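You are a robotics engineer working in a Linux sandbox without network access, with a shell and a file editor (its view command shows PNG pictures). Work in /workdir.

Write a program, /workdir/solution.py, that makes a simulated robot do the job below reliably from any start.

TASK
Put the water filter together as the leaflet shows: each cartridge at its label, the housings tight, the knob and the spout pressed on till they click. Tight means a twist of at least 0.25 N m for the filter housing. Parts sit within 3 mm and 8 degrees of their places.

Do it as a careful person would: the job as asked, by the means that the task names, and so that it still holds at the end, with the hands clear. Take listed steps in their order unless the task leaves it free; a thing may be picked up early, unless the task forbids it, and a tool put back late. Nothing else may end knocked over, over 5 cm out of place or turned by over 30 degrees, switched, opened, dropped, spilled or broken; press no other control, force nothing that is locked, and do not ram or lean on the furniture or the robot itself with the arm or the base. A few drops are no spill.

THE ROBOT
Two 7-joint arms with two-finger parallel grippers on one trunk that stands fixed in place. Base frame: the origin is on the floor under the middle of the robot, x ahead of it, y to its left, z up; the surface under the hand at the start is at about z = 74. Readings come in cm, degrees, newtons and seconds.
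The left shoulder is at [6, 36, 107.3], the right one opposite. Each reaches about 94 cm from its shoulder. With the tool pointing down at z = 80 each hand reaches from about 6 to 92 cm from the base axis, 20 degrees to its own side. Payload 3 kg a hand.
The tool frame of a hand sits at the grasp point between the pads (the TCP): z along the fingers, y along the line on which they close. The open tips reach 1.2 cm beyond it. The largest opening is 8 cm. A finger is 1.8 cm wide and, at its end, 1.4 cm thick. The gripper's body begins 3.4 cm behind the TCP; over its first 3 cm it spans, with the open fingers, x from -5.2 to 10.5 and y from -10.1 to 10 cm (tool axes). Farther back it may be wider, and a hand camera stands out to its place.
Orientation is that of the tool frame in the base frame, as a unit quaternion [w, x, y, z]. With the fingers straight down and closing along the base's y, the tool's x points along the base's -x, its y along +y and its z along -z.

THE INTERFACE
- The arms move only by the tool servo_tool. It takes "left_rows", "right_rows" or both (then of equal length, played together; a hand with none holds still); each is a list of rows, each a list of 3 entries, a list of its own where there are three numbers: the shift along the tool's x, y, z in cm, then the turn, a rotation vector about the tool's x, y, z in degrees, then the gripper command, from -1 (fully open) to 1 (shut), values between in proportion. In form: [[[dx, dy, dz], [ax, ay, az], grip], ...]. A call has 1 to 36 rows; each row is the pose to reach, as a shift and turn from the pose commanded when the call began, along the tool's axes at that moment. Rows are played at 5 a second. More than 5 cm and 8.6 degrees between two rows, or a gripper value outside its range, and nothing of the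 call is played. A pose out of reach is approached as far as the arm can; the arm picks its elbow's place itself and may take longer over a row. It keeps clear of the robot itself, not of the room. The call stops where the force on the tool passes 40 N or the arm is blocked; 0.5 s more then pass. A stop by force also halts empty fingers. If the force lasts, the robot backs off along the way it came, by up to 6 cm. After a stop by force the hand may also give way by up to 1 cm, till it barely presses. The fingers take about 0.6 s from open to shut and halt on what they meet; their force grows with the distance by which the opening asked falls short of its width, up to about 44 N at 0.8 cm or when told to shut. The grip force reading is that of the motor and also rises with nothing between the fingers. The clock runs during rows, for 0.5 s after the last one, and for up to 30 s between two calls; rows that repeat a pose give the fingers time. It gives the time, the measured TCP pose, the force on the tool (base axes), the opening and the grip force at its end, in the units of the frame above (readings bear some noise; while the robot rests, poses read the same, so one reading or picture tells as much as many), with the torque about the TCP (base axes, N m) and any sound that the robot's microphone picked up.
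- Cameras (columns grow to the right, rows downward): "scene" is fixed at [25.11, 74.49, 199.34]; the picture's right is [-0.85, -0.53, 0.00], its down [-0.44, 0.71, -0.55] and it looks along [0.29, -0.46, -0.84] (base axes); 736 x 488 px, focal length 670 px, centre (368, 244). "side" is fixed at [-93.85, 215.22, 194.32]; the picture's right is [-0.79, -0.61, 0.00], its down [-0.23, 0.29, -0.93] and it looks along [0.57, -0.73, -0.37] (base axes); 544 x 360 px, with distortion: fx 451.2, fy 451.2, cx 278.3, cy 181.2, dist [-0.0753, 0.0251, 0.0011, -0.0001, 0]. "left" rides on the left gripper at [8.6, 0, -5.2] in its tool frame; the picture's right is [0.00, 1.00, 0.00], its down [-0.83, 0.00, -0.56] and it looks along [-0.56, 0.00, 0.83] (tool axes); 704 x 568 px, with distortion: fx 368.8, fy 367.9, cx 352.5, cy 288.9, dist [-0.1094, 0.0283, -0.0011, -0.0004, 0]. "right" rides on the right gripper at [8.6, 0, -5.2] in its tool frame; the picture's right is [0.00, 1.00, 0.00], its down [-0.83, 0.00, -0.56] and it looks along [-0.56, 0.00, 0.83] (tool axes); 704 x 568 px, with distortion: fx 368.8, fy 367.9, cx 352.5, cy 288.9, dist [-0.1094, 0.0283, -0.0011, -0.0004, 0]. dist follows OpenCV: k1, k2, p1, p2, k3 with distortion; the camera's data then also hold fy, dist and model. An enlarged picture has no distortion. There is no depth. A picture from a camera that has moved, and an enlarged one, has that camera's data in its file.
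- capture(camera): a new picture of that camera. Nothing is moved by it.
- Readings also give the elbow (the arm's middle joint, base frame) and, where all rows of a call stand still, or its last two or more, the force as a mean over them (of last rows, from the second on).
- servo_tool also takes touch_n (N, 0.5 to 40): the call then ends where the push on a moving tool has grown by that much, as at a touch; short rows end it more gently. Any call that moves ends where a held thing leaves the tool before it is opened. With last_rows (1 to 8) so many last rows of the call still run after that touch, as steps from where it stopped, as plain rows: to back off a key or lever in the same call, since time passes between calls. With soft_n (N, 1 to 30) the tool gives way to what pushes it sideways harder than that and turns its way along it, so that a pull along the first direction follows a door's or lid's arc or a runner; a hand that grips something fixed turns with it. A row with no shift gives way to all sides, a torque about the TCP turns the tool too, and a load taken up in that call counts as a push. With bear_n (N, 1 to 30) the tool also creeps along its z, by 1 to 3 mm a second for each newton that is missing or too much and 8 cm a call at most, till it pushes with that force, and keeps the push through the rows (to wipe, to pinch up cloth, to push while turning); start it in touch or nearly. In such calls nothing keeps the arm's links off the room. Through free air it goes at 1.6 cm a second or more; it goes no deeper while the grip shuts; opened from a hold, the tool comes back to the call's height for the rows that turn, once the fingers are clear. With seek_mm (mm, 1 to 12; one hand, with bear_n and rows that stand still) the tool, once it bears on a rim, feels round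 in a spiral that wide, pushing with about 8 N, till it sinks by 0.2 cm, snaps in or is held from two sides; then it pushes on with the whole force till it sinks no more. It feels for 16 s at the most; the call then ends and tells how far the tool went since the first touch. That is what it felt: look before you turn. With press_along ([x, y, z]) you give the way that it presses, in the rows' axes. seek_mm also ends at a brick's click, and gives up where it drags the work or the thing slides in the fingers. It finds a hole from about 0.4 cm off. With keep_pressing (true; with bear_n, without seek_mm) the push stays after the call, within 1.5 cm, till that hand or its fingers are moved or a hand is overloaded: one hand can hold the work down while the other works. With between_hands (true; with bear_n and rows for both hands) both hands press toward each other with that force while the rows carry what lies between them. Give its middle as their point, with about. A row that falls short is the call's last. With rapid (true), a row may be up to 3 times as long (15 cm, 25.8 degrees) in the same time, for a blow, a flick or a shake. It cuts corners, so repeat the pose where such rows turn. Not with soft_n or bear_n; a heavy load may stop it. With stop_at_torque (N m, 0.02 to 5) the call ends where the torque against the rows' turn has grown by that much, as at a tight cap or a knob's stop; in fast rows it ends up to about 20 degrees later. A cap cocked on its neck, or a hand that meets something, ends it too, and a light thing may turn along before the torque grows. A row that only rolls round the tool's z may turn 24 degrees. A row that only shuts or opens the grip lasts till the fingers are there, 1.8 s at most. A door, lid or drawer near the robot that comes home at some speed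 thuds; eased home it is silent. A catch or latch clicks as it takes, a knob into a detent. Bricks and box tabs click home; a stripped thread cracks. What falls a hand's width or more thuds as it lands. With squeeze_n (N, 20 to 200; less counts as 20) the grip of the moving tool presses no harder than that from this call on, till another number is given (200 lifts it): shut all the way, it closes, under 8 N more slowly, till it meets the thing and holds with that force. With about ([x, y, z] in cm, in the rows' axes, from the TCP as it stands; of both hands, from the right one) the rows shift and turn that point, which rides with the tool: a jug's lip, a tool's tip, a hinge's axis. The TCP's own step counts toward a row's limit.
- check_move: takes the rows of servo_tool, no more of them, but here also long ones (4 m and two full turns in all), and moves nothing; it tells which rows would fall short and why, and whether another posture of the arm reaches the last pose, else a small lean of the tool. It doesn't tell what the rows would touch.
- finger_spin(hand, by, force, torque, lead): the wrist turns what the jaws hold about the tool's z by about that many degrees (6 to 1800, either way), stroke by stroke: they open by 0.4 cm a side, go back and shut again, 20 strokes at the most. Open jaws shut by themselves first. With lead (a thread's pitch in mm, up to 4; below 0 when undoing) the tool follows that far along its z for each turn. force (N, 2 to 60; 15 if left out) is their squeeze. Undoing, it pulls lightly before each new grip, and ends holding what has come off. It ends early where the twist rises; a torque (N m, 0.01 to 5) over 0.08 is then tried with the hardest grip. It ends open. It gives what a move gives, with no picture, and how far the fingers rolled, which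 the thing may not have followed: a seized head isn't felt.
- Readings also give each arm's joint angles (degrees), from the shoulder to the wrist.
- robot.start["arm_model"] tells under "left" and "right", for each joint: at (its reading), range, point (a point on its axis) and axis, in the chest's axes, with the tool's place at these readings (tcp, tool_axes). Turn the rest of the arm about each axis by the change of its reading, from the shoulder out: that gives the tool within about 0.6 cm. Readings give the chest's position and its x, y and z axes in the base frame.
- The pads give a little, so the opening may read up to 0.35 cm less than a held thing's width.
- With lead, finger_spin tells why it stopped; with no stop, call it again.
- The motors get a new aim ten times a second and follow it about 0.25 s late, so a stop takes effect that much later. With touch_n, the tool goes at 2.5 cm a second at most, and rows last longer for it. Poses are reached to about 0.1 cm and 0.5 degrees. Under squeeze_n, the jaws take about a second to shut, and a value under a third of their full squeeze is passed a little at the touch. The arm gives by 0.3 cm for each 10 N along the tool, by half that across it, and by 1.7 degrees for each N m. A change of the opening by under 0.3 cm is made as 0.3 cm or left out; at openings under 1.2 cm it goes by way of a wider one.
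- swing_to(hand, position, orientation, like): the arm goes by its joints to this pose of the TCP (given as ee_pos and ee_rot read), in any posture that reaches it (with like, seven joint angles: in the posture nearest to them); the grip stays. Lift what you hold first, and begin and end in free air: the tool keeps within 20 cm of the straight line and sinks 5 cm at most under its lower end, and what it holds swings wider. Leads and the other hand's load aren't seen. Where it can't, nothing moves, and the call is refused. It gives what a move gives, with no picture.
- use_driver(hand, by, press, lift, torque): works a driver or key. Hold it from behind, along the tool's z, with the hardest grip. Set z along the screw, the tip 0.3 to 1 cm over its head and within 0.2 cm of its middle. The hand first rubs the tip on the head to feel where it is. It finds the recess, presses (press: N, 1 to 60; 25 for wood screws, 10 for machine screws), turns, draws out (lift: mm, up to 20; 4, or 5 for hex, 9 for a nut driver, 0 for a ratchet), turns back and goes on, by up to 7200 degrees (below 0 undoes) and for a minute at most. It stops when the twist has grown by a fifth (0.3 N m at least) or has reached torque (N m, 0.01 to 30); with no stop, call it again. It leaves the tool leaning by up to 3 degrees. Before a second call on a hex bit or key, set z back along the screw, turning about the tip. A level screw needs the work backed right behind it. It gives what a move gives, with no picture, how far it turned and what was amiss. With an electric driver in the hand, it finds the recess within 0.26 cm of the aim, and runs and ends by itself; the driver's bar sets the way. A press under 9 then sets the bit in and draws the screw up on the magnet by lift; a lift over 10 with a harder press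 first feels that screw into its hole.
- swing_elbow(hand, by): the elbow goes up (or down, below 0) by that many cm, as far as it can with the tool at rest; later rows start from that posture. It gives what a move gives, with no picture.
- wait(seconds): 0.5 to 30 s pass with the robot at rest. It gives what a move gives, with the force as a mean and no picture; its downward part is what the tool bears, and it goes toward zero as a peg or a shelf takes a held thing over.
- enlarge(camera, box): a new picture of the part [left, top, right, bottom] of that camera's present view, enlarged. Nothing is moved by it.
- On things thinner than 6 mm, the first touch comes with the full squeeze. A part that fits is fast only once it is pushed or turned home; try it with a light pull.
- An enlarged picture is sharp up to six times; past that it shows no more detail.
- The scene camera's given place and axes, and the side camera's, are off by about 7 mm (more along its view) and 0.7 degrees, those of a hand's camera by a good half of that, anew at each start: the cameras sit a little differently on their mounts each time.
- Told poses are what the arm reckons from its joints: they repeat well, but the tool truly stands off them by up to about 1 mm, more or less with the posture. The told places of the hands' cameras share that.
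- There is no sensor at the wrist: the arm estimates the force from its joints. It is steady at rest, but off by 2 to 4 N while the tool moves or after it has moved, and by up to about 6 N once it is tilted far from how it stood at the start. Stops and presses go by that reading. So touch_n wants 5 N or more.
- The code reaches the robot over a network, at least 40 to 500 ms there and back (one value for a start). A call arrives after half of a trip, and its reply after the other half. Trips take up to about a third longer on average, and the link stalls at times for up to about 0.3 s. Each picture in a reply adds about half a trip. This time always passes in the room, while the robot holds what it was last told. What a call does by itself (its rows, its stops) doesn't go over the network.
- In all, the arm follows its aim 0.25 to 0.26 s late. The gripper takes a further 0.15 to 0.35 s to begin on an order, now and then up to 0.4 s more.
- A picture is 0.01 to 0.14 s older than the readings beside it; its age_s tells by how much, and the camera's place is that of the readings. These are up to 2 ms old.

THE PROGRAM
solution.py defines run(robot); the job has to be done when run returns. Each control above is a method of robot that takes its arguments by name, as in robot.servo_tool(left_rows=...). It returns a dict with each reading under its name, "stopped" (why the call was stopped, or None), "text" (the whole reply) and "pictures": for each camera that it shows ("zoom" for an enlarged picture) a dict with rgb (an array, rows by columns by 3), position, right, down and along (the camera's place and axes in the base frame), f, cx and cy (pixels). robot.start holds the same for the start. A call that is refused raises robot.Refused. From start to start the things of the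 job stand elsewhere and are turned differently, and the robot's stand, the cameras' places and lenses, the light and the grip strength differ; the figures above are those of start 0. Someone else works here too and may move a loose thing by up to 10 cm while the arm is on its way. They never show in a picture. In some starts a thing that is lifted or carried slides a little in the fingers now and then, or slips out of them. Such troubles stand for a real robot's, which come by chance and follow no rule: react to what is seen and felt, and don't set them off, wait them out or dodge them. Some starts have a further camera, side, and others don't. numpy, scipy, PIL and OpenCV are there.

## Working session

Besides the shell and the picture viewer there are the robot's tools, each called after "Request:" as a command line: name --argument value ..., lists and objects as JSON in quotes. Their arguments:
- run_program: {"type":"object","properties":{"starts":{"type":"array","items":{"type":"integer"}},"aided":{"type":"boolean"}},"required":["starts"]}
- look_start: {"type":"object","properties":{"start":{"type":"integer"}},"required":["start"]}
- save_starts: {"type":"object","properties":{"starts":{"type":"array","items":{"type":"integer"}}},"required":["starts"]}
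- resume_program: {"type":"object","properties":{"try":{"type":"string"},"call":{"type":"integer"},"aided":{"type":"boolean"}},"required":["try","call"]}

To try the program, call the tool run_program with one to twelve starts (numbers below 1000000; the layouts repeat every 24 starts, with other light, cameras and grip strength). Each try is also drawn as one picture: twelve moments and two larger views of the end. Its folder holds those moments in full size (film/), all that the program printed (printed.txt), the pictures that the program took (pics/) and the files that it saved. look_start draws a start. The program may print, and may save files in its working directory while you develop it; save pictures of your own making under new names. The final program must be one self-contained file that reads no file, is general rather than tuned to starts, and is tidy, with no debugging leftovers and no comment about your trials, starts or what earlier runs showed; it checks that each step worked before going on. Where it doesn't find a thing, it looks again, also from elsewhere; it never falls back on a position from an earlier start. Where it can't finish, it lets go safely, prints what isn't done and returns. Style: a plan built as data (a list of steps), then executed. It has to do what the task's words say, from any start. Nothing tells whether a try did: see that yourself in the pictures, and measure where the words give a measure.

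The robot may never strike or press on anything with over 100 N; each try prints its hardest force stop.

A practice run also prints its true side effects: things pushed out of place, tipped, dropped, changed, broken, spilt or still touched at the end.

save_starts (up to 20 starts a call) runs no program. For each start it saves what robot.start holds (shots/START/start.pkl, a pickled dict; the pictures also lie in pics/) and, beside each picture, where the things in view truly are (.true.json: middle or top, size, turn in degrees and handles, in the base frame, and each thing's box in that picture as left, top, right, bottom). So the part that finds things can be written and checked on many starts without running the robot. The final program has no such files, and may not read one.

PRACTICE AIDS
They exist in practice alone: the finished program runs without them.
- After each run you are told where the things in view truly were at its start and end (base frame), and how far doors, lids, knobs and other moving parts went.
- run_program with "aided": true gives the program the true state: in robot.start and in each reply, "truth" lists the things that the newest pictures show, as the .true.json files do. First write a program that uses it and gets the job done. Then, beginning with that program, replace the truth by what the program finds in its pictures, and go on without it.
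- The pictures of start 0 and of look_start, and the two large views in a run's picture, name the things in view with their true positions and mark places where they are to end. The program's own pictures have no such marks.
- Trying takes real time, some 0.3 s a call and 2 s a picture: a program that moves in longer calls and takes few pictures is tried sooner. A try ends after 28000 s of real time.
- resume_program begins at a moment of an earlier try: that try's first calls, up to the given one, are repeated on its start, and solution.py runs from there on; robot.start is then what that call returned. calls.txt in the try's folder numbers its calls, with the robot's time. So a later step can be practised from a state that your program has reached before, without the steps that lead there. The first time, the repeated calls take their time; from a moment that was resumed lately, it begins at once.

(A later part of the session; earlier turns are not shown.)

```bash
cd /workdir; cat src/70_planning.py; cat dev/log.py; cat exp/live.py
```

```text
# ------------------------------------------------------------------------------------ planning

RISES = (0, 2.5, 6)
TWISTS = np.arange(0, 360, 7.5)
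WORK_PLACE = (48, 0)
ROLL_STARTS = (-0.3, 0, 0.2)        # where a stroke meets a lying part: how many radii ahead of its top
ROLL_END = 0.5


class Grip(NamedTuple):
    """The tool's pose in a part's axes, how far the fingers open for it, and how ill it serves."""
    pose: Pose
    opening: float
    cost: float = 0.0


class Move(NamedTuple):
    """One arm meets a part at one pose of its tool, opened so far, and leaves it at another."""
    cost: float
    arm: Arm
    part: Thing
    opening: float
    pick: Pose
    put: Pose


def about_z(pose, twists):
    """The stack of this pose turned about z by each angle."""
    turns = turn(np.outer(twists, Z))
    return Pose(turns @ pose.p, turns @ pose.R)


def backed(place, R, back):
    """The tool's pose with these axes, drawn back from place along its fingers."""
    return Pose(place - back * R[:, 2], R)


def spout_grips(final, up):
    """Grips on the spout's bend from above, or on its shank from the side that is up as it lies."""
    if final:
        return [Grip(Pose(SPOUT_GRIP, tool_axes(-90, pitch)), 2.6) for pitch in range(-20, 21, 10)]
    found = []
    for pitch, hold, spare in product(range(40, 121, 10), SPOUT.holds, (0, 0.15, 0.3)):
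        R = tool_axes(bearing(-up), pitch)
        back = (tip_depth(tool_axes(0, pitch - 90)) - SPOUT.radius + spare) / np.sin(np.radians(pitch))
        found.append(Grip(backed(hold * Z, R, back), 2.6, 15 * spare))
    return found


def seal_grips(final):
    """Grips on the seal's wall, with one finger inside it."""
    options = [(0, SEAL.holds[0])] if final else product(range(-40, 41, 20), SEAL.holds)
    return [Grip(backed(side * SEAL_WALL * Y, tool_axes(0, pitch), hold), 1.7, 4 * hold + abs(pitch) / 20)
            for (pitch, hold), side in product(options, (-1, 1))]


def round_grips(kind, final):
    """Grips across a round part, and on the two ends of a short one."""
    opening = 2 * kind.radius + 1.4
    options = product(range(-kind.slant, kind.slant + 1, 10), kind.holds[:1], (0,)) if final else product(
        range(-180, 180, 10), kind.holds, (0, 0.5, 0.9) if kind.half < 2 else (0, 0.8))
    found = [Grip(backed(hold * Z, tool_axes(0, pitch), back), opening,
                  5 * back * abs(np.sin(np.radians(pitch))) * (kind.half > 2))
             for pitch, hold, back in options if hold * np.cos(np.radians(pitch)) + back < max(1.0, 2 * kind.half)]
    if 1 < kind.half < 2 and not final:
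        found.append(Grip(Pose(-0.3 * X, np.stack([Y, Z, X], 1)), opening))
    return found


def grips(part, final):
    """The grips that keep the hand's body off a part; with final, only those from which it can be fitted."""
    kind = part.shape
    if kind is SPOUT:
        found = spout_grips(final, part.pose.R[2])
    else:
        found = seal_grips(final) if kind is SEAL else round_grips(kind, final)
    return [grip for grip in found if clearances(*carried(stack([grip.pose]), BODY_BALLS), kind.solids).min() > -0.1]


def best_picks(arm, part, options, solids):
    """For each grip that the arm can take: its cost, the grip and the tool's pose; the cheapest first."""
    kind = part.shape
    ends = [part.pose, Pose(part.pose.p, part.pose.R @ DOWN)][:1 + kind.reversible]
    found = {}
    for end, (number, grip) in product(ends, enumerate(options)):
        local = about_z(grip.pose, [0] if kind is SPOUT else TWISTS)
        places, turns = end.place(local.p), end.R @ local.R
        for k in np.flatnonzero((turns[:, 2, 2] < -0.45) & (abs(turns[:, 2, 1]) < 0.52)):
            found.setdefault(grip.opening, []).append((number, Pose(places[k], turns[k])))
    picks = []
    for opening, some in found.items():
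        poses = stack([pose for _, pose in some])
        costs = arm.strain(poses, solids, opening, RISES)
        costs += 6 * abs(poses.R[:, 2, 1]) + (arm.chain.twist(poses) / 120) ** 2
        picks += [(cost + options[number].cost, number, pose)
                  for cost, (number, pose) in zip(costs, some) if cost < np.inf]
    best = {}
    for cost, number, pose in sorted(picks, key=lambda pick: pick[0]):
        best.setdefault(number, (cost, options[number], pose))
    return list(best.values())


def fittings(arm, kind, grip, seat, solids):
    """The tool's poses that put a part so gripped at its seat, and their costs; the camera should face the labels."""
    local = about_z(grip.pose, [0] if kind is SPOUT else TWISTS)
    poses = Pose(seat.place(local.p), seat.R @ local.R)
    return poses, arm.strain(poses, solids, grip.opening - 0.5, RISES) + 1.5 * (1 + poses.R[:, :, 0] @ seat.R[:, 1])


def stagings(arm, kind, grip, places, solids):
    """The tool's poses that set a part so gripped on the table, standing if that can be, and their costs."""
    slack = 26 if kind.half < 2 else 2
    poses, costs = [], []
    for lean in range(-70, 71, 10):
        part = Pose(0 * Z, tool_axes(0, lean)).times(grip.pose.inverse())
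        tilt = angle_between(part.R[:, 2], Z)
        tilt = min(tilt, 180 - tilt) if kind.reversible else tilt
        if min(tilt, abs(tilt - 90)) <= slack and (kind is not SPOUT if tilt < 45 else not kind.hole):
            height = TABLE - part.place(kind.balls[:, :3])[:, 2].min()
            if kind.hole:
                height = max(height, TABLE + tip_depth(tool_axes(0, lean)))
            for place, twist in product(places, TWISTS[::2]):
                poses.append(Pose(np.append(place[:2], height) - turn(twist * Z) @ (part.p * (1, 1, 0)),
                                  tool_axes(twist, lean)))
                crosswise = abs((turn(twist * Z) @ part.R[:, 2])[0])
                costs.append(place[2] + (tilt / 10 if tilt < 45 else 12 + abs(tilt - 90) / 10 + 3 * crosswise))
    if not poses:
        return None, np.array([np.inf])
    poses = stack(poses)
    return poses, arm.strain(poses, solids, grip.opening, RISES[::2]) + costs + (arm.chain.twist(poses) / 150) ** 2


def room_at(places, solids):
    """How far these places on the table are from all that stands on it."""
    points = places * (1, 1, 0) + (TABLE + 1.5) * Z
    return np.min([gaps for solid in solids if (gaps := solid.distance(points)).max() > 2], 0)


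def free_places(scene, part):
    """A few roomy places on the table for both arms to reach: x, y and a cost."""
    places = lattice(np.arange(42, 56, 3), np.arange(-16, 17, 4), (0,))
    room = room_at(places, scene.solids(part))
    places[:, 2] = 6 * ramp(room, 12, 5) + length(places[:, :2] - WORK_PLACE) / 12
    return places[np.argsort(places[:, 2] + 99 * (room < 4.5))[:2]]


def carrying_moves(scene, arm, part, options, endings):
    """Moves that begin with one of these grips and end at the best of the poses that endings gives for it."""
    solids, found = scene.solids(part), []
    for cost, grip, pick in best_picks(arm, part, options, solids):
        if all(cost < move.cost - 1 for move in found):
            puts, costs = endings(grip, pick, solids)
            k = costs.argmin()
            if costs[k] < np.inf:
                found.append(Move(cost + costs[k], arm, part, grip.opening, pick, puts.item(k)))
    return found


def mending_moves(scene, arm, part, seat):
    """The fingers at the low and the high side of a seal that lies askew on its neck, then centred on the neck."""
    off = (part.pose.p - seat.p) * (1, 1, 0)
    if part.shape is not SEAL or length(off) > 2.2:
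        return []
    opening, low = 2 * SEAL.radius + 0.8, unit(off + 3 * part.pose.R[:, 2] * (1, 1, 0))
    picks = Pose(np.tile([*part.pose.p[:2], BASE_TOP + TIP + 0.15], (len(TWISTS), 1)), turn(np.outer(TWISTS, Z)) @ DOWN)
    costs = arm.strain(picks, scene.solids(part), opening, RISES) + 15 * abs(picks.R[:, :, 0] @ low)
    k = (costs + (arm.chain.twist(picks) / 120) ** 2).argmin()
    return [Move(costs[k], arm, part, opening, picks.item(k), picks.item(k).shifted(-off))] if costs[k] < np.inf else []


def moves_to_seat(scene, arm, part, seat):
    if part.shape is SEAL and part.tilt > 1:
        return []
    return carrying_moves(scene, arm, part, grips(part, True),
                          lambda grip, pick, solids: fittings(arm, part.shape, grip, seat, solids))


def standing_moves(scene, arm, part, seat):
    """Moves that take the fallen spout by its shank and stand it in the socket, pointing wherever there is room."""
    def standings(grip, pick, solids):
        local = about_z(grip.pose, TWISTS)
        poses = Pose(seat.place(local.p), seat.R @ local.R)
        return poses, arm.strain(poses, solids, grip.opening, RISES) + abs(wrap(TWISTS)) / 60 + blocked

    if part.shape is not SPOUT:
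        return []
    spouts = stack([seat.nudged(np.r_[0 * Z, twist * Z]) for twist in TWISTS])
    gaps = clearances(*carried(spouts, SPOUT.balls[SPOUT.balls[:, 2] > 0]), scene.solids(part)).min(1)
    blocked = np.where(gaps < 2, np.inf, 0)
    return carrying_moves(scene, arm, part, grips(part, False), standings)


def moves_to_table(scene, arm, part):
    places = free_places(scene, part)
    return carrying_moves(scene, arm, part, grips(part, False),
                          lambda grip, pick, solids: stagings(arm, part.shape, grip, places, solids))


def hopping_moves(scene, arm, part):
    """Short moves that take a seal across its outside and lay it on the table nearby."""
    def landings(grip, pick, solids):
        shifts = np.vstack([reach * spokes(18) for reach in (7, 10, 13, 17)])
        turns = np.tile(pick.R, (len(shifts), 1, 1))
        puts = Pose((pick.p + shifts) * (1, 1, 0) + (TABLE + tip_depth(pick.R) + 0.25) * Z, turns)
        costs = length(shifts) / 2 + length(puts.p[:, :2] - WORK_PLACE) / 7 + 20 * ramp(room_at(puts.p, solids), 5, 3)
        costs += arm.strain(puts, solids, grip.opening, RISES)
        for share in (0.25, 0.5, 0.75):
            costs += arm.strain(Pose(pick.p + share * shifts + RISES[1] * Z, turns), solids, grip.opening) / 3
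        return puts, costs

    across = [Grip(Pose((0.25 + abs(pitch) / 75) * Z, tool_axes(0, pitch)), 2 * SEAL.radius + 0.9, abs(pitch) / 10)
              for pitch in range(-20, 21, 10)]
    return carrying_moves(scene, arm, part, across, landings) if part.shape is SEAL else []


def roll_to_grip(scene, arm, part, way):
    """How far a lying part has to roll along way till it can be gripped; None if it meets something first."""
    def gaps(thing):
        return clearances(*carried(stack([level(0, 0, 0)]), thing.balls), solids)[0]

    kind, solids = part.shape, scene.solids(part)
    for distance in 0.8 * kind.radius * np.arange(1, 6):
        rolled = Thing(kind, part.pose.shifted(distance * way))
        if (gaps(rolled) < np.minimum(gaps(part), 0) - 0.4).any():
            return None
        if best_picks(arm, rolled, grips(part, False), solids):
            return distance
    return None


def fingertips_at(points, solids):
    """The stack of tool poses that put the shut fingers' lowest corner at these points and keep the hand free."""
    leans = [0 * Z] + [lean * heading(side) for lean in (20, 35, 45, 55) for side in range(0, 360, 20)]
    turns = np.array([turn(lean) @ tool_axes(twist) for lean, twist in product(leans, TWISTS[::2])])
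    corners = (turns @ (np.tanh(-10 * turns[:, 2]) * (0.9, 1.3, TIP))[..., None])[..., 0]
    poses = Pose(np.vstack([point - corners for point in points]), np.tile(turns, (len(points), 1, 1)))
    near = [solid for solid in solids if solid.distance(points).min() < 25]
    return poses.item(clearances(*carried(poses, BODY_BALLS), near).min(1) > 0)


def rolling_moves(scene, arm, part):
    """Strokes of the fingertips over a lying part that roll it out of a tight place."""
    kind, axis, solids, found = part.shape, part.pose.R[:, 2], scene.solids(part), []
    if kind.half < 2 or kind is SPOUT or abs(axis[2]) > 0.3:
        return found
    for way in np.outer((1, -1), unit(np.cross(Z, axis))):
        distance = roll_to_grip(scene, arm, part, way)
        for start, off in product(ROLL_STARTS, (0, 0.4, 0.75)) if distance else ():
            top = part.pose.p + kind.radius * (np.sqrt(1 - start ** 2) * Z + start * way)
            picks = fingertips_at(top + np.outer(np.unique((-off, off)), kind.half * axis), solids)
            puts = picks.shifted(2 * (ROLL_END - start) * kind.radius * way)
            costs = arm.strain(picks, solids, 0, RISES) + 2 * abs(picks.R[:, :, 1] @ way)
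            live = costs < np.inf
            if live.any():
                costs[live] += arm.strain(puts.item(live), solids, 0, RISES)
                k = costs.argmin()
                if costs[k] < np.inf:
                    found.append(Move(costs[k] + 2 * distance, arm, part, 0, picks.item(k), puts.item(k)))
                    break
    return found


def viewpoints(arm, points, solids, hiding, count):
    """Poses from which the arm's camera sees these points well, from different sides."""
    target = points.mean(0)
    options = lattice((21, 27, 35, 45), np.arange(-90, 136, 22.5), (15, 30, 45))
    poses = stack([viewpoint(target, *option) for option in options])
    eyes = poses.p + poses.R @ CAMERA_PLACE
    costs = arm.strain(poses, solids, FULL_OPENING)
    costs += options[:, 0] / 6 + abs(options[:, 2] - 32) / 20 + (options[:, 1] / 90) ** 2
    costs[clearances(*carried(poses, finger_balls(FULL_OPENING)), solids).min(1) < 2.5] = np.inf
    for k in np.flatnonzero(costs < np.inf):
        costs[k] += 10 * (1 - unhidden(points, eyes[k], hiding).mean())
    chosen = []
    while len(chosen) < count and costs.min() < np.inf:
        k = costs.argmin()
        chosen.append(poses.item(k))
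        costs = costs + 8 * ramp(angle_between(eyes - target, eyes[k] - target), 42, 10)
    return chosen


# ===== development logging =====
import time as _time, pickle as _pickle, traceback as _tb, os as _os, builtins as _b
np.set_printoptions(precision=2, suppress=True, linewidth=200)
_LOG = open('log.txt', 'w'); _S = dict(clock=0, n=0, calls=0, truth={}, meta=[], job=None, quiet=0); _T0 = _time.time()
_NAMES = {'housing': 'filter housing', 'knob': 'flow knob', 'collar': 'spout collar', 'seal': 'housing seal', 'spout': 'swivel spout', 'base': 'filter base'}
def log(*a): _b.print('%5.0f c%-4d' % (_S['clock'], _S['calls']), *a, file=_LOG); _LOG.flush()
def print(*a): log('!!!', *a); _b.print(*a)
def _true(name, p):
    c = [t for t in _S['truth'].get(_NAMES.get(name, name), [])]
    if not c: return ''
    t = min(c, key=lambda t: length(np.array(t['centre']) - p))
    return 'TRUE d %s tilt %s yaw %s' % (np.array(t['centre']) - p, t.get('tilt'), t.get('yaw'))
class _Robot:
    def __init__(s, r): s._r = r; s.start = r.start; s.Refused = r.Refused
    def __getattr__(s, name):
        def call(**k):
            r = getattr(s._r, name)(**k); _S['calls'] += 1; _S['clock'] = r.get('clock', _S['clock'])
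            if r.get('truth'):
                T = {}
                for t in r['truth']: T.setdefault(t['name'], []).append(t)
                _S['truth'].update(T)
            if name != 'check_move' and 'left_joint angles' in r: _S['q'] = {h: np.round(r[h + '_joint angles']) for h in ('left', 'right')}
            if name == 'check_move' and 'fall short' in r['text']: log('     check_move', len(list(k.values())[0]), _S['q'][list(k)[0][:-5]], r['text'][:400])
            if name in ('swing_elbow', 'swing_to'): log('    ', name, k['hand'], np.round(r[k['hand'] + '_joint angles']), r['stopped'] or '')
            if name in ('servo_tool', 'finger_spin', 'wait'):
                opts = {a: (np.round(b, 2).tolist() if a == 'press_along' else b) for a, b in k.items() if not a.endswith('rows')}
                h = k.get('hand') or ('left' if 'left_rows' in k else 'right' if 'right_rows' in k else _S.get('h', 'left')); _S['h'] = h
                extra = [l for l in r['text'].split('\n') if any(w in l for w in ('heard', 'since the', 'reach', 'rolled', 'short'))]
                if opts and name != 'wait' or r['stopped'] or extra or r[h + '_gripper_force'] > .25 and name == 'wait':
                    log('    ', name[:5], h[0], opts, np.array(r[h + '_ee_pos']), 'F', r[h + '_force'], 'w', r[h + '_gripper_width'], 'gf', r[h + '_gripper_force'], (r['stopped'] or '')[:90], *[e[:150] for e in extra])
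            return r
        return call
def _wrap(owner, name, before=None, after=None):
    f = getattr(owner, name) if not isinstance(owner, dict) else owner[name]
    def g(*a, **k):
        if before: before(*a, **k)
        t = _time.process_time(); r = f(*a, **k)
        if after: after(r, _time.process_time() - t, *a, **k)
        return r
    g.plain = f
    if isinstance(owner, dict): owner[name] = g
    else: setattr(owner, name, g)
def _looked(v, t, arm):
    v.number = _S['calls']; j = _S['job']
    _S['meta'].append(dict(call=v.number, hand=arm.name, told=tuple(v.told), f=v.focal, middle=v.middle, pose=tuple(arm.pose), width=arm.width, mount=arm.mount.copy(), white=arm.white,
        held=arm.held and (arm.held.shape.name, tuple(arm.held.pose)), truth=dict(_S['truth']), tag=_S.get('tag'),
        fixtures={k.name: tuple(p) for k, p in j.scene.fixtures.items()}, loose=[(p.shape.name, tuple(p.pose)) for p in j.scene.loose], fitted=[(p.shape.name, tuple(p.pose)) for p in j.scene.fitted]))
    _pickle.dump(_S['meta'], open('meta.pkl', 'wb'))
_wrap(Arm, 'look', after=_looked)
def _draw(tag, views, pose, outline):
    for v in views[:2]:
        im = np.clip((v.rgb - 5) * (200 / np.percentile(v.rgb, 98)), 0, 255).astype('u1'); im[v.open == 0] = im[v.open == 0] * .8
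        for q in v.project(pose.place(outline(pose.local(v.pose.p))[0])):
            if abs(q).max() < 3000: cv2.circle(im, (int(q[0] * 16), int(q[1] * 16)), 18, (255, 0, 255), -1, cv2.LINE_AA, 4)
        cv2.putText(im, '%d %s' % (v.number, tag), (5, 25), 0, .8, (255, 255, 0), 2)
        cv2.imwrite('d%04d_%s.jpg' % (v.number, tag), im[:, :, ::-1])
def _fitted(r, t, pose, outline, views, spread, reaches, *a, **k):
    caller = next(f.name for f in _tb.extract_stack()[::-1] if f.name not in ('g', '<genexpr>', 'best_of', '_fitted'))
    if caller == 'fitted' and outline is BASE.outline: caller = 'track_base'
    if caller in ('refit', 'refit_fixtures', 'fitted'): return
    name = next((s.name for s in [BASE, *STOCK] if s.outline is outline), '?'); R = k['hub'].R if 'hub' in k else np.eye(3)
    log('  fit', caller, name, [v.number for v in views[:3]], 'share %.2f' % r[1], 'moved', (r[0].p - pose.p) @ R, turn_vector(r[0].R @ pose.R.T) @ R, 'at', r[0].p, _true(name, r[0].place((0, -3.6, 0) if name == 'spout' else (0, 0, 0))),
        ('yaw %.1f' % bearing(r[0].R[:, 0])) if name in ('base', 'spout') else '')
    if len(views) < 3: _draw(caller + '_' + name.split()[0], views, r[0], outline)
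_wrap(globals(), 'fit_outline', after=_fitted)
_wrap(globals(), 'standing_spout', after=lambda r, t, foot, lean, views, solids: (log('  standing_spout', lean, [v.number for v in views[:3]], 'q %.2f yaw %.1f' % (r[1], bearing(r[0].R[:, 0])), _true('spout', r[0].place((0, -3.6, 0)))), len(views) < 3 and _draw('standing%d' % lean, views, r[0], SPOUT.outline)))
_see_held = see_held
def see_held(arm, view):
    was = arm.held.pose
    try: _see_held(arm, view)
    finally:
        kind, now = arm.held.shape, arm.pose.times(arm.held.pose)
        share = fit_outline.plain(now, kind.outline, [view], [FIXED] * 6, (0.1,))[1]
        log('  see_held', kind.name, [view.number], 'share %.2f' % share, 'moved', arm.held.pose.p - was.p, turn_vector(arm.held.pose.R @ was.R.T), _true(kind.name, now.place((0, -3.6, 0) if kind is SPOUT else (0, 0, 0))), 'est tilt %.1f yaw %.1f' % (angle_between(now.R[:, 2], Z), bearing(now.R[:, 0])))
        _draw('held_' + kind.name.split()[0], [view], now, kind.outline)
_see_foot = see_foot
def see_foot(arm, view):
    was = arm.pose.times(arm.held.pose); _see_foot(arm, view); now = arm.pose.times(arm.held.pose)
    log('  see_foot', [view.number], 'share %.2f like %.2f' % (fit_outline.plain(now, foot_outline, [view], [FIXED] * 6, (0.08,))[1], likeness(stack([now]), FOOT, [view])[0][0]), 'moved', now.place(-8.1 * Z) - was.place(-8.1 * Z), _true('spout', now.place((0, -3.6, 0))))
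    _draw('foot', [view], now, foot_outline)
_recover = Job.recover
def _recover_logged(job):
    import sys
    if sys.exc_info()[0] is not Setback: log(_tb.format_exc())
    _recover(job)
Job.recover = _recover_logged
def _parts(r, t, scene, views):
    log('parts (%.0f s cpu, total %.0f)' % (t, _time.process_time()))
    for p in scene.loose: log('    ', p.shape.name, p.pose.p, 'tilt %.0f' % p.tilt, _true(p.shape.name, p.pose.p))
_wrap(Scene, 'find_parts', after=_parts)
def _tracked(r, t, scene, p, views):
    log('  track', p.shape.name, p.pose.p, 'tilt %.0f' % p.tilt, _true(p.shape.name, p.pose.p), '%.1fs' % t); _draw('track', views, p.pose, p.shape.outline)
_wrap(Scene, 'track', after=_tracked)
def _chosen(r, t, *a):
    m, make = r; name = make.func.__name__ + ' ' + make.args[0].name[-1] if hasattr(make, 'func') else make.__name__
    f = lambda p: 'tw %d lean %d' % (m.arm.chain.twist(p), angle_between(p.R[:, 2], -Z))
    log('  move', name, m.arm.name, m.part.shape.name, m.part.pose.p, 'cost %.1f pick[%s] put[%s]' % (m.cost, f(m.pick), f(m.put)), m.put.p, '%.1fs' % t)
_wrap(Job, 'choose', after=_chosen)
_wrap(Job, 'carry_out', before=lambda j, s: (log('=====', s[0].name, 'real %.0f cpu %.0f' % (_time.time() - _T0, _time.process_time())), _S.update(tag=s[0].name)))
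_wrap(Job, '__init__', after=lambda r, t, j, robot: _S.update(job=j))
_wrap(Job, 'calibrate', after=lambda r, t, j, arm, _: log('mount', arm.name, arm.mount))
_travel = Arm.travel
def _travel_logged(arm, *a, **k):
    try: return _travel(arm, *a, **k)
    except Setback as e: log('  travel failed:', e); raise
Arm.travel = _travel_logged
_run = run
def run(robot):
    try: _run(_Robot(robot))
    except BaseException: log(_tb.format_exc()); raise
    finally: log('END real %.0f cpu %.0f' % (_time.time() - _T0, _time.process_time()))
import sys,glob,pickle; sys.path.insert(0,'/workdir')
from lib import *
from data import sheet
np.set_printoptions(precision=2,suppress=True,linewidth=190)
K={k.name:k for k in [HOUSING,KNOB,COLLAR,SEAL,BASE,ROOM,LEAFLET,SEAL_BOARD,SPOUT_BOARD,SPOUT]+CARTRIDGES}
NAMES={'housing':'filter housing','knob':'flow knob','collar':'spout collar','seal':'housing seal','spout':'swivel spout'}
class A: remount=Arm.remount
class Run:
    def __init__(s,name):
        s.d=glob.glob('/workdir/runs/'+name)[0]; M=pickle.load(open(s.d+'/meta.pkl','rb'))
        F=sorted(glob.glob(s.d+'/pics/*_zoom.png'),key=lambda f:int(f.split('/')[-1].split('_')[0]))[-len(M):]
        for m,f in zip(M,F): m['file']=f
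        s.M={m['call']:m for m in M}; s.mount={m['hand']:m['mount'] for m in M}
    def view(s,c):
        m=s.M[c]; a=A(); a.name=m['hand']; a.remount(s.mount[a.name]); a.white=m['white']; a.pose=Pose(*m['pose']); a.width=m['width']
        a.held=m['held'] and Thing(K[m['held'][0]],Pose(*m['held'][1]))
        p,R=m['told']; rgb=np.ascontiguousarray(cv2.imread(m['file'])[:,:,::-1])
        v=View(dict(right=R[:,0],down=R[:,1],along=R[:,2],position=p,f=m['f'],cx=m['middle'][0]+.5,cy=m['middle'][1]+.5,rgb=rgb),a); v.raw=rgb; v.meta=m; v.number=c; return v
    def scene(s,c):
        m=s.M[c]; sc=Scene(); sc.fixtures={K[n]:Pose(*p) for n,p in m['fixtures'].items()}
        sc.loose=[Thing(K[n],Pose(*p)) for n,p in m['loose']]; sc.fitted=[Thing(K[n],Pose(*p)) for n,p in m['fitted']]; return sc
def crop(v,items,R,n=600,c=None):
    c=items[0][1].p if c is None else c; q=v.project(c); r=R*v.focal/length(c-v.pose.p); k=r/(n/2); T=np.array([[k,0,q[0]-r],[0,k,q[1]-r]])
    im=cv2.warpAffine(v.raw,T,(n,n),flags=cv2.WARP_INVERSE_MAP|cv2.INTER_CUBIC); im=np.clip(im*(200/np.percentile(im,98)),0,255).astype('u1')
    for kind,pose in items:
        for p in (v.project(pose.place(kind.outline(pose.local(v.pose.p))[0]))-q+r)/k:
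            if abs(p).max()<5000: cv2.circle(im,(int(p[0]*16),int(p[1]*16)),22,(255,0,255),-1,cv2.LINE_AA,4)
    cv2.putText(im,str(v.number),(5,22),0,.7,(255,255,0),2)
    return im
_scene=Run.scene
def _fixed(s,c):
    sc=_scene(s,c)
    if BASE in sc.fixtures: u,_,vt=np.linalg.svd(sc.base.R); sc.fixtures[BASE]=Pose(sc.base.p,u@vt)
    return sc
Run.scene=_fixed
class Rb: start=pickle.load(open('/workdir/shots/4/start.pkl','rb'))
```

```bash
cd /workdir; for d in runs/037_start* runs/039_start*; do awk -v d=$d '/move set_down.*housing/{m=$0; f=1; w=""} /move (fit|roll|hop|mend)/{f=0} f&&/wait/{w=$0} f&&/see_held housing/{split(w,a,"F"); print substr(d,6), substr(m,index(m,"pick"),60), "| " substr(a[2],index(a[2],"w "),16), substr($0,index($0,"share"),90); f=0}' $d/log.txt; done | cut -c1-220; grep -n "HOUSING\b.*=" -A6 src/40_shapes.py | head -40; cat src/80_fitting.py | sed -n 1,145p
```

```text
037_start12 pick[tw -31 lean 20] put[tw -60 lean 70] [48.38 -0.65 78.39] | w 5.55 gf 27.3  share 0.65 moved [-0.02 -0.02  0.07] [-0.   -3.13 -0.  ]  est tilt 2.9 yaw -29.5
037_start12 pick[tw 18 lean 15] put[tw 89 lean 0] [48.   4.6 77.7] 0.7s | w 5.64 gf 27.0  share 0.65 moved [-0.04  0.01  0.22] [-0.   -3.36  0.  ]  est tilt 86.2 yaw -178.8
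037_start12 pick[tw 89 lean 39] put[tw -89 lean 50] [48.   -0.   84.22]  | w 5.67 gf 26.9  share 0.60 moved [-0.11 -0.02  0.05] [ 0.   -0.16 -0.  ]  est tilt 0.5 yaw 0.2
037_start13 pick[tw 132 lean 24] put[tw 150 lean 70] [44.35  0.38 78.39] | w 5.58 gf 22.9  share 0.78 moved [-0.   -0.01  0.01] [-0.    1.55 -0.  ]  est tilt 1.6 yaw 75.4
037_start13 pick[tw 91 lean 0] put[tw 89 lean 0] [45.  -1.5 76.9] 1.4s | w 5.54 gf 22.8  share 0.64 moved [-0.15 -0.    0.24] [ 0.   -1.52 -0.  ]  est tilt 88.2 yaw 179.7
037_start13 pick[tw 89 lean 39] put[tw -104 lean 50] [45.   -0.   84.22] | w 5.72 gf 22.8  share 0.59 moved [-0.04  0.05  0.06] [-0.    0.12  0.  ]  est tilt 0.5 yaw -15.0
037_start13 pick[tw 150 lean 3] put[tw 90 lean 9] [45.   4.3 76.9] 3.4s | w 5.47 gf 23.5  share 0.70 moved [ 0.05  0.05 -0.05] [-0.    0.24  0.  ]  est tilt 90.0 yaw -0.1
037_start13 pick[tw -90 lean 30] put[tw -104 lean 59] [45.   -0.   84.22 | w 5.69 gf 22.8  share 0.55 moved [-0.06  0.04  0.15] [-0.   -0.76  0.  ]  est tilt 0.4 yaw -14.4
037_start14 pick[tw 85 lean 12] put[tw 90 lean 9] [48.   4.3 76.9] 2.8s | w 5.53 gf 42.3  share 0.75 moved [-0.03  0.02 -0.02] [-0.    1.21  0.  ]  est tilt 88.5 yaw 0.3
037_start14 pick[tw -91 lean 39] put[tw 89 lean 50] [48.    0.   84.22]  | w 5.67 gf 42.4  share 0.61 moved [-0.03 -0.03  0.05] [ 0.   0.3 -0. ]  est tilt 0.7 yaw 179.6
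037_start14 pick[tw 10 lean 24] put[tw 90 lean 9] [48.   -1.36 77.69] 0. | w 5.49 gf 42.0  share 0.49 moved [-0.12  0.01  0.14] [ 0.    0.85 -0.  ]  est tilt 90.6 yaw 179.5
037_start14 pick[tw 90 lean 39] put[tw -89 lean 50] [48.   -0.   84.22]  | w 5.71 gf 42.2  share 0.53 moved [ 0.07 -0.02  0.03] [ 0.    0.39 -0.  ]  est tilt 0.3 yaw -0.1
037_start15 pick[tw 105 lean 40] put[tw 105 lean 50] [45.    0.   84.22] | w 5.7 gf 32.0  share 0.55 moved [-0.03 -0.04  0.1 ] [ 0.   -0.14 -0.  ]  est tilt 0.0 yaw -165.0
037_start15 pick[tw 80 lean 7] put[tw 89 lean 0] [45.   1.5 76.9] 2.6s | w 5.49 gf 32.0  share 0.77 moved [-0.01 -0.03 -0.06] [-0.    0.76 -0.  ]  est tilt 89.4 yaw -0.1
037_start15 pick[tw -89 lean 29] put[tw -104 lean 59] [45.   -0.   84.22 | w 5.7 gf 31.5  share 0.38 moved [ 0.04  0.02 -0.03] [-0.    0.35  0.  ]  est tilt 0.3 yaw -14.9
037_start16 pick[tw -19 lean 29] put[tw -15 lean 59] [45.    0.   84.22] | w 5.74 gf 36.8  share 0.65 moved [-0.04 -0.   -0.02] [-0.    0.02 -0.  ]  est tilt 0.2 yaw -104.7
037_start16 pick[tw -22 lean 29] put[tw -45 lean 70] [45.53 -0.53 84.49] | w 5.66 gf 37.2  share 0.68 moved [-0.05 -0.02  0.05] [ 0.    0.04 -0.  ]  est tilt 0.3 yaw -157.0
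037_start16 pick[tw 14 lean 29] put[tw -75 lean 70] [45.19 -0.73 78.39]  | w 5.48 gf 37.3  share 0.74 moved [ 0.01 -0.03  0.15] [-0.    0.75 -0.  ]  est tilt 1.3 yaw 172.3
037_start17 pick[tw 73 lean 20] put[tw -75 lean 70] [48.19 -0.73 81.39]  | w 5.48 gf 33.3  share 0.66 moved [0.09 0.01 0.13] [-0.   -0.73  0.  ]  est tilt 0.6 yaw -164.9
037_start17 pick[tw 106 lean 24] put[tw 89 lean 70] [48.    0.75 78.39]  | w 5.54 gf 32.3  share 0.72 moved [0.02 0.01 0.12] [0.   2.09 0.  ]  est tilt 2.7 yaw 15.1
037_start17 pick[tw -86 lean 0] put[tw 89 lean 0] [48.   4.3 76.9] 2.9s | w 5.48 gf 32.9  share 0.73 moved [ 0.07 -0.05  0.14] [-0.    2.44 -0.  ]  est tilt 87.6 yaw 0.3
037_start17 pick[tw -90 lean 39] put[tw 90 lean 50] [48.    0.   84.22]  | w 5.68 gf 33.2  share 0.64 moved [-0.08 -0.05 -0.03] [ 0.    0.23 -0.  ]  est tilt 0.1 yaw -179.7
037_start18 pick[tw 82 lean 21] put[tw -75 lean 70] [45.19 -0.73 78.39]  | w 5.51 gf 28.2  share 0.76 moved [ 0.05  0.02 -0.01] [0.   0.81 0.  ]  est tilt 0.5 yaw -157.7
037_start18 pick[tw 0 lean 20] put[tw 105 lean 70] [48.19 -0.73 84.49] 2 | w 5.7 gf 28.0  share 0.62 moved [-0.24 -0.02  0.17] [ 0.   -0.68  0.  ]  est tilt 1.0 yaw -165.1
037_start18 pick[tw 172 lean 21] put[tw -75 lean 70] [45.19 -0.73 78.39] | w 5.48 gf 28.2  share 0.76 moved [ 0.04  0.02 -0.01] [0.   0.28 0.  ]  est tilt 0.4 yaw -157.0
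037_start19 pick[tw 65 lean 39] put[tw 105 lean 50] [45.    0.   84.22]  | w 5.74 gf 25.4  share 0.62 moved [-0.06  0.03  0.01] [-0.   -0.21  0.  ]  est tilt 0.1 yaw -164.9
037_start19 pick[tw 53 lean 0] put[tw 89 lean 0] [45.   1.5 76.9] 1.6s | w 5.54 gf 25.3  share 0.72 moved [ 0.06  0.04 -0.02] [-0.   -1.29  0.  ]  est tilt 88.6 yaw -179.9
037_start19 pick[tw 90 lean 39] put[tw -105 lean 50] [45.   -0.   84.22] | w 5.71 gf 24.6  share 0.40 moved [0.05 0.03 0.09] [-0.    0.93  0.  ]  est tilt 0.8 yaw -15.0
037_start20 pick[tw -10 lean 29] put[tw 0 lean 59] [48.    0.   84.22] 1 | w 5.74 gf 29.9  share 0.68 moved [-0.08  0.01 -0.02] [0.   0.01 0.  ]  est tilt 0.1 yaw -90.7
037_start20 pick[tw 129 lean 59] put[tw 104 lean 29] [48.1  -0.39 84.91] | w 5.68 gf 29.9  share 0.62 moved [-0.02  0.   -0.02] [-0.   -0.14  0.  ]  est tilt 0.3 yaw -165.1
037_start20 pick[tw 26 lean 19] put[tw -60 lean 70] [48.38 -0.65 78.39]  | w 5.47 gf 29.8  share 0.74 moved [0.02 0.   0.09] [-0.    1.65 -0.  ]  est tilt 1.9 yaw -149.6
037_start21 pick[tw 127 lean 33] put[tw -75 lean 29] [49.22 -4.54 77.59] | w 5.57 gf 28.9  share 0.65 moved [-0.18 -0.04  0.18] [ 0.   -2.16 -0.  ]  est tilt 92.1 yaw -164.5
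037_start21 pick[tw -73 lean 30] put[tw -15 lean 59] [48.    0.   84.22] | w 5.76 gf 28.5  share 0.65 moved [ 0.01  0.01 -0.01] [0. 0. 0.]  est tilt 0.3 yaw -112.6
037_start22 pick[tw 81 lean 20] put[tw 105 lean 70] [48.19 -0.73 84.49]  | w 5.66 gf 35.2  share 0.68 moved [-0.05 -0.    0.07] [ 0.  -0.1 -0. ]  est tilt 0.3 yaw -164.6
037_start22 pick[tw 7 lean 24] put[tw -104 lean 70] [48.19  0.73 84.49]  | w 5.69 gf 34.0  share 0.55 moved [ 0.03 -0.02  0.05] [ 0.   -0.17 -0.  ]  est tilt 0.1 yaw 0.3
037_start22 pick[tw 39 lean 14] put[tw 89 lean 0] [48.   1.5 76.9] 0.9s | w 5.46 gf 34.9  share 0.77 moved [0.03 0.02 0.  ] [-0.    0.01  0.  ]  est tilt 89.7 yaw -179.5
037_start22 pick[tw 89 lean 39] put[tw -89 lean 50] [48.   -0.   84.22]  | w 5.75 gf 34.6  share 0.50 moved [0.15 0.02 0.02] [-0.  -0.2  0. ]  est tilt 0.2 yaw 0.7
037_start23 pick[tw 95 lean 6] put[tw 89 lean 0] [48.   1.5 76.9] 1.2s | w 5.48 gf 32.3  share 0.71 moved [-0.16 -0.    0.16] [0.   1.54 0.  ]  est tilt 92.4 yaw 0.3
037_start23 pick[tw 88 lean 40] put[tw -89 lean 50] [48.   -0.   84.22]  | w 5.67 gf 31.9  share 0.44 moved [-0.03  0.   -0.01] [ 0.   -1.62 -0.  ]  est tilt 2.0 yaw -0.1
039_start120 pick[tw 77 lean 29] put[tw -75 lean 70] [48.19 -0.73 78.39]  | w 5.47 gf 33.5  share 0.57 moved [ 0.02  0.02 -0.07] [ 0.   -0.59  0.  ]  est tilt 0.7 yaw -142.2
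039_start120 pick[tw -18 lean 24] put[tw -45 lean 70] [48.53 -0.53 81.39] | w 5.47 gf 34.1  share 0.59 moved [-0.06  0.02  0.03] [-0.    2.22  0.  ]  est tilt 2.5 yaw -150.0
039_start121 pick[tw 50 lean 31] put[tw 89 lean 50] [48.    0.   84.22] 0 | w 5.75 gf 28.1  share 0.61 moved [-0.01  0.01 -0.02] [-0.    0.16  0.  ]  est tilt 0.4 yaw 45.0
039_start121 pick[tw 94 lean 19] put[tw -45 lean 70] [48.53 -0.53 78.39]  | w 5.47 gf 27.8  share 0.75 moved [-0.02 -0.02  0.11] [-0.    1.58 -0.  ]  est tilt 1.8 yaw -134.8
039_start121 pick[tw 58 lean 22] put[tw 90 lean 0] [48.  -1.5 77.7] 1.4s | w 5.5 gf 27.4  share 0.61 moved [ 0.04  0.03 -0.06] [-0.  -0.6  0. ]  est tilt 89.3 yaw -179.6
039_start121 pick[tw 90 lean 39] put[tw -89 lean 50] [48.   -0.   84.22]  | w 5.75 gf 28.3  share 0.45 moved [0.01 0.04 0.01] [-0.    0.26  0.  ]  est tilt 0.6 yaw -0.0
039_start123 pick[tw 102 lean 30] put[tw 104 lean 59] [45.18  3.33 84.62] | w 5.64 gf 27.7  share 0.64 moved [-0.11  0.    0.12] [ 0.    1.02 -0.  ]  est tilt 1.2 yaw -165.1
039_start123 pick[tw 0 lean 5] put[tw 89 lean 0] [45.   2.5 76.9] 3.3s | w 5.47 gf 28.6  share 0.66 moved [-0.07  0.01  0.09] [-0.    0.46 -0.  ]  est tilt 90.5 yaw -70.5
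039_start123 pick[tw 88 lean 39] put[tw -90 lean 50] [45.    4.   84.22]  | w 5.68 gf 28.2  share 0.55 moved [-0.07  0.    0.06] [ 0.    0.04 -0.  ]  est tilt 0.2 yaw -0.0
039_start124 pick[tw 16 lean 30] put[tw -14 lean 59] [45.    0.   84.22]  | w 5.68 gf 31.6  share 0.65 moved [ 0.02 -0.01  0.01] [-0.   -0.05 -0.  ]  est tilt 0.1 yaw -112.9
039_start124 pick[tw -4 lean 10] put[tw 89 lean 9] [48.   4.3 76.9] 4.1s | w 5.47 gf 31.9  share 0.67 moved [0.09 0.01 0.28] [-0.   -1.75  0.  ]  est tilt 91.8 yaw 0.2
039_start124 pick[tw -90 lean 39] put[tw 90 lean 50] [48.    0.   84.22]  | w 5.68 gf 31.9  share 0.62 moved [0.03 0.05 0.11] [-0.    0.12  0.  ]  est tilt 0.5 yaw 179.7
039_start125 pick[tw -28 lean 21] put[tw 89 lean 9] [45.   -4.16 77.69] 1 | w 5.48 gf 43.6  share 0.38 moved [-0.33 -0.01  0.38] [0.   1.67 0.  ]  est tilt 91.9 yaw -173.4
039_start125 pick[tw 89 lean 39] put[tw -104 lean 50] [45.   -0.   84.22] | w 5.72 gf 44.2  share 0.58 moved [ 0.03 -0.01  0.04] [ 0.    0.23 -0.  ]  est tilt 0.4 yaw -15.2
039_start125 pick[tw -72 lean 12] put[tw 89 lean 9] [45.   4.3 76.9] 2.9s | w 5.52 gf 44.5  share 0.64 moved [ 0.03 -0.    0.04] [-0.    0.85  0.  ]  est tilt 89.2 yaw -0.1
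039_start125 pick[tw -89 lean 39] put[tw 105 lean 50] [45.    0.   84.22] | w 5.72 gf 43.9  share 0.56 moved [-0.07 -0.03 -0.06] [ 0.   -0.09 -0.  ]  est tilt 0.3 yaw -164.9
039_start127 pick[tw 39 lean 19] put[tw -59 lean 70] [48.38 -0.65 84.49]  | w 5.71 gf 32.9  share 0.73 moved [-0.02  0.   -0.17] [ 0.   -0.61  0.  ]  est tilt 0.7 yaw -150.0
039_start127 pick[tw 21 lean 10] put[tw 89 lean 0] [48.   1.5 76.9] 2.0s | w 5.51 gf 33.0  share 0.56 moved [0.07 0.   0.01] [ 0.   -1.99 -0.  ]  est tilt 87.7 yaw 8.5
039_start127 pick[tw 89 lean 39] put[tw -89 lean 50] [48.   -0.   84.22]  | w 5.71 gf 32.9  share 0.47 moved [ 0.02 -0.01  0.04] [ 0.   -0.23 -0.  ]  est tilt 0.4 yaw 0.2
039_start127 pick[tw -29 lean 29] put[tw 104 lean 59] [48.    0.   84.22] | w 5.68 gf 33.5  share 0.58 moved [0.06 0.01 0.03] [-0.    0.47  0.  ]  est tilt 0.8 yaw -164.7
039_start128 pick[tw 70 lean 21] put[tw -30 lean 70] [42.65 -0.38 81.39]  | w 5.51 gf 34.1  share 0.67 moved [-0.01 -0.   -0.04] [ 0.    0.94 -0.  ]  est tilt 0.9 yaw -127.1
039_start128 pick[tw 54 lean 0] put[tw 89 lean 0] [45.   5.5 76.9] 4.0s | w 5.51 gf 33.7  share 0.71 moved [-0.07  0.01  0.42] [ 0.   -0.99 -0.  ]  est tilt 89.3 yaw 179.7
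039_start128 pick[tw 90 lean 39] put[tw -89 lean 50] [45.    4.   84.22]  | w 5.66 gf 34.3  share 0.62 moved [-0.08 -0.01  0.12] [ 0.    0.13 -0.  ]  est tilt 0.2 yaw -0.2
039_start130 pick[tw 18 lean 5] put[tw 89 lean 0] [45.  -1.5 76.9] 2.7s | w 5.5 gf 25.9  share 0.51 moved [-0.16  0.02  0.14] [-0.   -0.14 -0.  ]  est tilt 90.0 yaw 0.1
039_start130 pick[tw 89 lean 39] put[tw -104 lean 50] [45.   -0.   84.22] | w 5.72 gf 25.9  share 0.52 moved [-0.02 -0.03  0.13] [ 0.    0.22 -0.  ]  est tilt 0.4 yaw -14.9
039_start136 pick[tw -19 lean 29] put[tw 60 lean 59] [48.   -0.   84.22]  | w 5.73 gf 42.6  share 0.60 moved [-0.01 -0.01  0.04] [-0.   -0.07 -0.  ]  est tilt 0.2 yaw -30.4
039_start136 pick[tw 19 lean 0] put[tw 89 lean 0] [48.   1.5 76.9] 4.5s | w 5.47 gf 42.9  share 0.80 moved [-0.08  0.01  0.22] [-0.    2.74 -0.  ]  est tilt 86.8 yaw 0.0
039_start136 pick[tw -89 lean 29] put[tw -104 lean 59] [45.   -0.   84.22 | w 5.66 gf 43.6  share 0.60 moved [ 0.06 -0.01 -0.  ] [ 0.    0.27 -0.  ]  est tilt 0.8 yaw -15.2
039_start136 pick[tw -26 lean 12] put[tw 89 lean 9] [45.   -4.46 77.69] 1 | w 5.68 gf 42.7  share 0.55 moved [-0.28  0.01  0.41] [-0.    4.09  0.  ]  est tilt 85.9 yaw 0.2
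039_start136 pick[tw -90 lean 39] put[tw 105 lean 50] [45.    0.   84.22] | w 5.74 gf 42.6  share 0.61 moved [ 0.01 -0.04  0.02] [ 0.    0.04 -0.  ]  est tilt 0.7 yaw -164.9
039_start138 pick[tw 0 lean 20] put[tw 105 lean 70] [48.19 -0.73 84.49] 0 | w 5.72 gf 26.7  share 0.65 moved [-0.13 -0.01  0.11] [ 0.   -0.31  0.  ]  est tilt 0.1 yaw -164.9
039_start138 pick[tw 85 lean 24] put[tw -75 lean 70] [45.19 -0.73 78.39]  | w 5.56 gf 27.3  share 0.77 moved [-0.04  0.03  0.21] [ 0.   -1.22  0.  ]  est tilt 1.8 yaw -149.7
039_start138 pick[tw 172 lean 21] put[tw -75 lean 70] [45.19 -0.73 78.39] | w 5.51 gf 26.5  share 0.76 moved [-0.06  0.01  0.03] [0.   0.17 0.  ]  est tilt 0.2 yaw -157.3
039_start139 pick[tw 65 lean 39] put[tw 89 lean 50] [48.    0.   84.22] 1 | w 5.72 gf 36.6  share 0.68 moved [-0.05  0.02  0.11] [-0.   -0.01  0.  ]  est tilt 0.4 yaw 179.3
039_start139 pick[tw -127 lean 9] put[tw 90 lean 9] [48.   -1.36 77.69] 2 | w 5.54 gf 35.7  share 0.56 moved [-0.36  0.02  0.58] [-0.    4.07 -0.  ]  est tilt 85.9 yaw 0.4
039_start139 pick[tw -90 lean 40] put[tw 89 lean 50] [48.    0.   84.22]  | w 5.76 gf 36.1  share 0.66 moved [-0.04 -0.05  0.13] [ 0.    0.03 -0.  ]  est tilt 0.2 yaw 179.3
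039_start141 pick[tw 104 lean 24] put[tw 89 lean 9] [48.   -1.36 77.69] 1 | w 5.52 gf 29.8  share 0.60 moved [-0.18  0.    0.18] [-0.    2.23  0.  ]  est tilt 88.0 yaw -0.7
039_start141 pick[tw -89 lean 39] put[tw -89 lean 50] [48.   -0.   84.22] | w 5.76 gf 29.6  share 0.48 moved [ 0.07 -0.02  0.03] [ 0.    0.18 -0.  ]  est tilt 0.3 yaw 0.3
039_start141 pick[tw -2 lean 12] put[tw 45 lean 9] [51.04  3.04 76.9 ] 1. | w 5.49 gf 30.3  share 0.73 moved [ 0.1  -0.03 -0.04] [ 0.   1.4 -0. ]  est tilt 88.9 yaw -45.4
039_start141 pick[tw -134 lean 39] put[tw -89 lean 50] [48.   -0.   84.22 | w 5.69 gf 29.5  share 0.55 moved [ 0.01  0.   -0.01] [ 0.    0.19 -0.  ]  est tilt 0.2 yaw 0.3


# ---------------------------------------------------------------------- what the hands do close up

ROUND_SOCKET = [0 * Z, 0 * Z, 0.3 * Y, -0.3 * Y, 0.3 * X, -0.3 * X, 0.6 * Y, -0.6 * Y]


def take_firmly(arm, kind):
    for _ in range(6):
        arm.grip(0, squeeze_n=40)
        if arm.read("gripper_force") > 10:
            break
    arm.pause()
    if not max(2 * min(kind.radius, kind.half) - 0.6, 0.3) < arm.width < 2 * kind.radius + 0.3:
        raise Setback(f"the fingers missed the {kind.name}")


def take_low(arm, kind):
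    """Pinches something thin, with the fingertips as low as they go."""
    arm.line(arm.pose.shifted(0.12 * arm.pose.R[:, 2]))
    take_firmly(arm, kind)


def take_lightly(arm):
    """Closes just so far that the soft ring is held and stays round."""
    opening = 2 * SEAL.radius - 0.07
    for _ in range(16):
        arm.grip(opening, squeeze_n=200)
        if arm.read("gripper_force") < 3.5:
            arm.pause()
        force = arm.read("gripper_force")
        if 0.7 < force < 3.5:
            return
        opening += 0.013 if force > 2 else -0.017
        arm.grip(opening + 0.6)
    raise Setback("the seal could not be held")


def work_down(arm, goal, low):
    """Pushes a seal's low side in to its neck, then strokes the high side down off the neck's rim."""
    arm.line(goal, step=0.3, touch_n=8)
    arm.grip(2 * SEAL.radius - 0.05, squeeze_n=200)
    arm.grip(2 * SEAL.radius + 0.6)
    arm.line(goal.shifted(2.3 * Z), step=0.8)
    arm.grip(5.3)
    arm.line(goal.shifted(0.5 * low + 2.3 * Z))
    arm.line(goal.shifted(0.5 * low + 0.3 * Z), step=0.2, touch_n=5)
    arm.line(arm.pose.shifted(-0.55 * low), step=0.04, bear_n=7, press_along=downward(arm))
    arm.line(arm.pose.shifted(RISES[-1] * Z), step=1.2)


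def let_go(arm, rise):
    arm.held = None
    arm.grip(max(arm.source.opening - 0.3, arm.width))
    arm.line(arm.pose.shifted(rise * way_up(arm.pose.R)), step=1.2)


def aim(arm, put, target):
    """The tool's pose near put that brings the held part's axis and middle to target's."""
    axis = put.R @ arm.held.pose.R[:, 2]
    R = swing(axis, np.sign(axis @ target.R[:, 2]) * target.R[:, 2]) @ put.R
    return Pose(target.p - R @ arm.held.pose.p, R)


def downward(arm):
    return (arm.pose.R.T @ -Z).tolist()


def lower(arm, goal):
    """Lowers the tool toward goal and a little beyond, till it touches; gives its height over goal."""
    arm.line(goal.shifted(-0.5 * Z), step=0.4, touch_n=6)
    check_hold(arm)
    return arm.pose.p[2] - goal.p[2]


def check_hold(arm):
    if arm.lost_hold or arm.width < 0.3:
        raise Setback(f"the {arm.held.shape.name} slipped out of the fingers")


def feel_round(arm):
    """Lets the held part find its way off the rim on which it stands."""
    arm.play([arm.pose] * 4, bear_n=8, seek_mm=4, press_along=downward(arm))


def slip_on(arm, goal):
    """Lowers the held part onto its place, feeling for the way where it meets a rim; gives the tool's pose there."""
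    rest = goal.times(arm.held.pose).p[2]
    for _ in range(3):
        if lower(arm, goal) > 0.4:
            with suppress(Setback):
                see_held(arm, arm.look())
        over = arm.pose.times(arm.held.pose).p[2] - rest
        if over < 0.4:
            return arm.pose.shifted(-over * Z)
        feel_round(arm)
        goal = arm.pose.shifted((rest - arm.pose.times(arm.held.pose).p[2]) * Z)
    raise Setback(f"the {arm.held.shape.name} does not go on")


def slip_in(arm, goal):
    """Lowers the spout at goal, and then at one place after another round it, till its foot goes into the hole."""
    if lower(arm, goal) < 1.7:
        return
    for shift in np.vstack([0.35 * spokes(6), 0.7 * spokes(10)]):
        above = goal.shifted((arm.pose.p[2] + 2.5 - goal.p[2]) * Z)
        arm.play(arm.along([arm.pose, above, above.shifted(shift)], 1, 6))
        if lower(arm, goal.shifted(shift)) < 1.7:
            return
    raise Setback("the spout does not go in")


def lay_round(arm, goal):
    """Brings a seal as far down over its neck as the finger inside it lets it."""
    arm.line(goal, step=0.5, touch_n=7)
    arm.settle(goal)
    check_hold(arm)


def screw_on(arm, goal):
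    """Sets the housing on the start of its thread and turns it till the twist rises; the hand has to sink with it."""
    goal = slip_on(arm, goal)
    if arm.pose.p[2] > goal.p[2] + 0.12:
        feel_round(arm)
    fault = "the housing does not get tight"
    for spins in range(3):
        arm.order("finger_spin", hand=arm.name, by=720, force=25, torque=0.4, lead=3)
        sunk = goal.p[2] - arm.pose.p[2]
        if "rose to the torque" in arm.reply["text"]:
            fault = None
            if spins == 0 and sunk < 0.3:
                fault = "the housing sits cocked on its neck"
                arm.order("finger_spin", hand=arm.name, by=-900, force=35, torque=0.8, lead=-3)
            break
        if sunk < -0.15:
            break
    let_go(arm, 8)
    arm.unwind()
    if fault:
        raise Setback(fault)


def clicks(arm, force):
    """Presses the held part down; tells whether it has clicked."""
    arm.play([arm.pose] * 15, bear_n=force, press_along=downward(arm))
```

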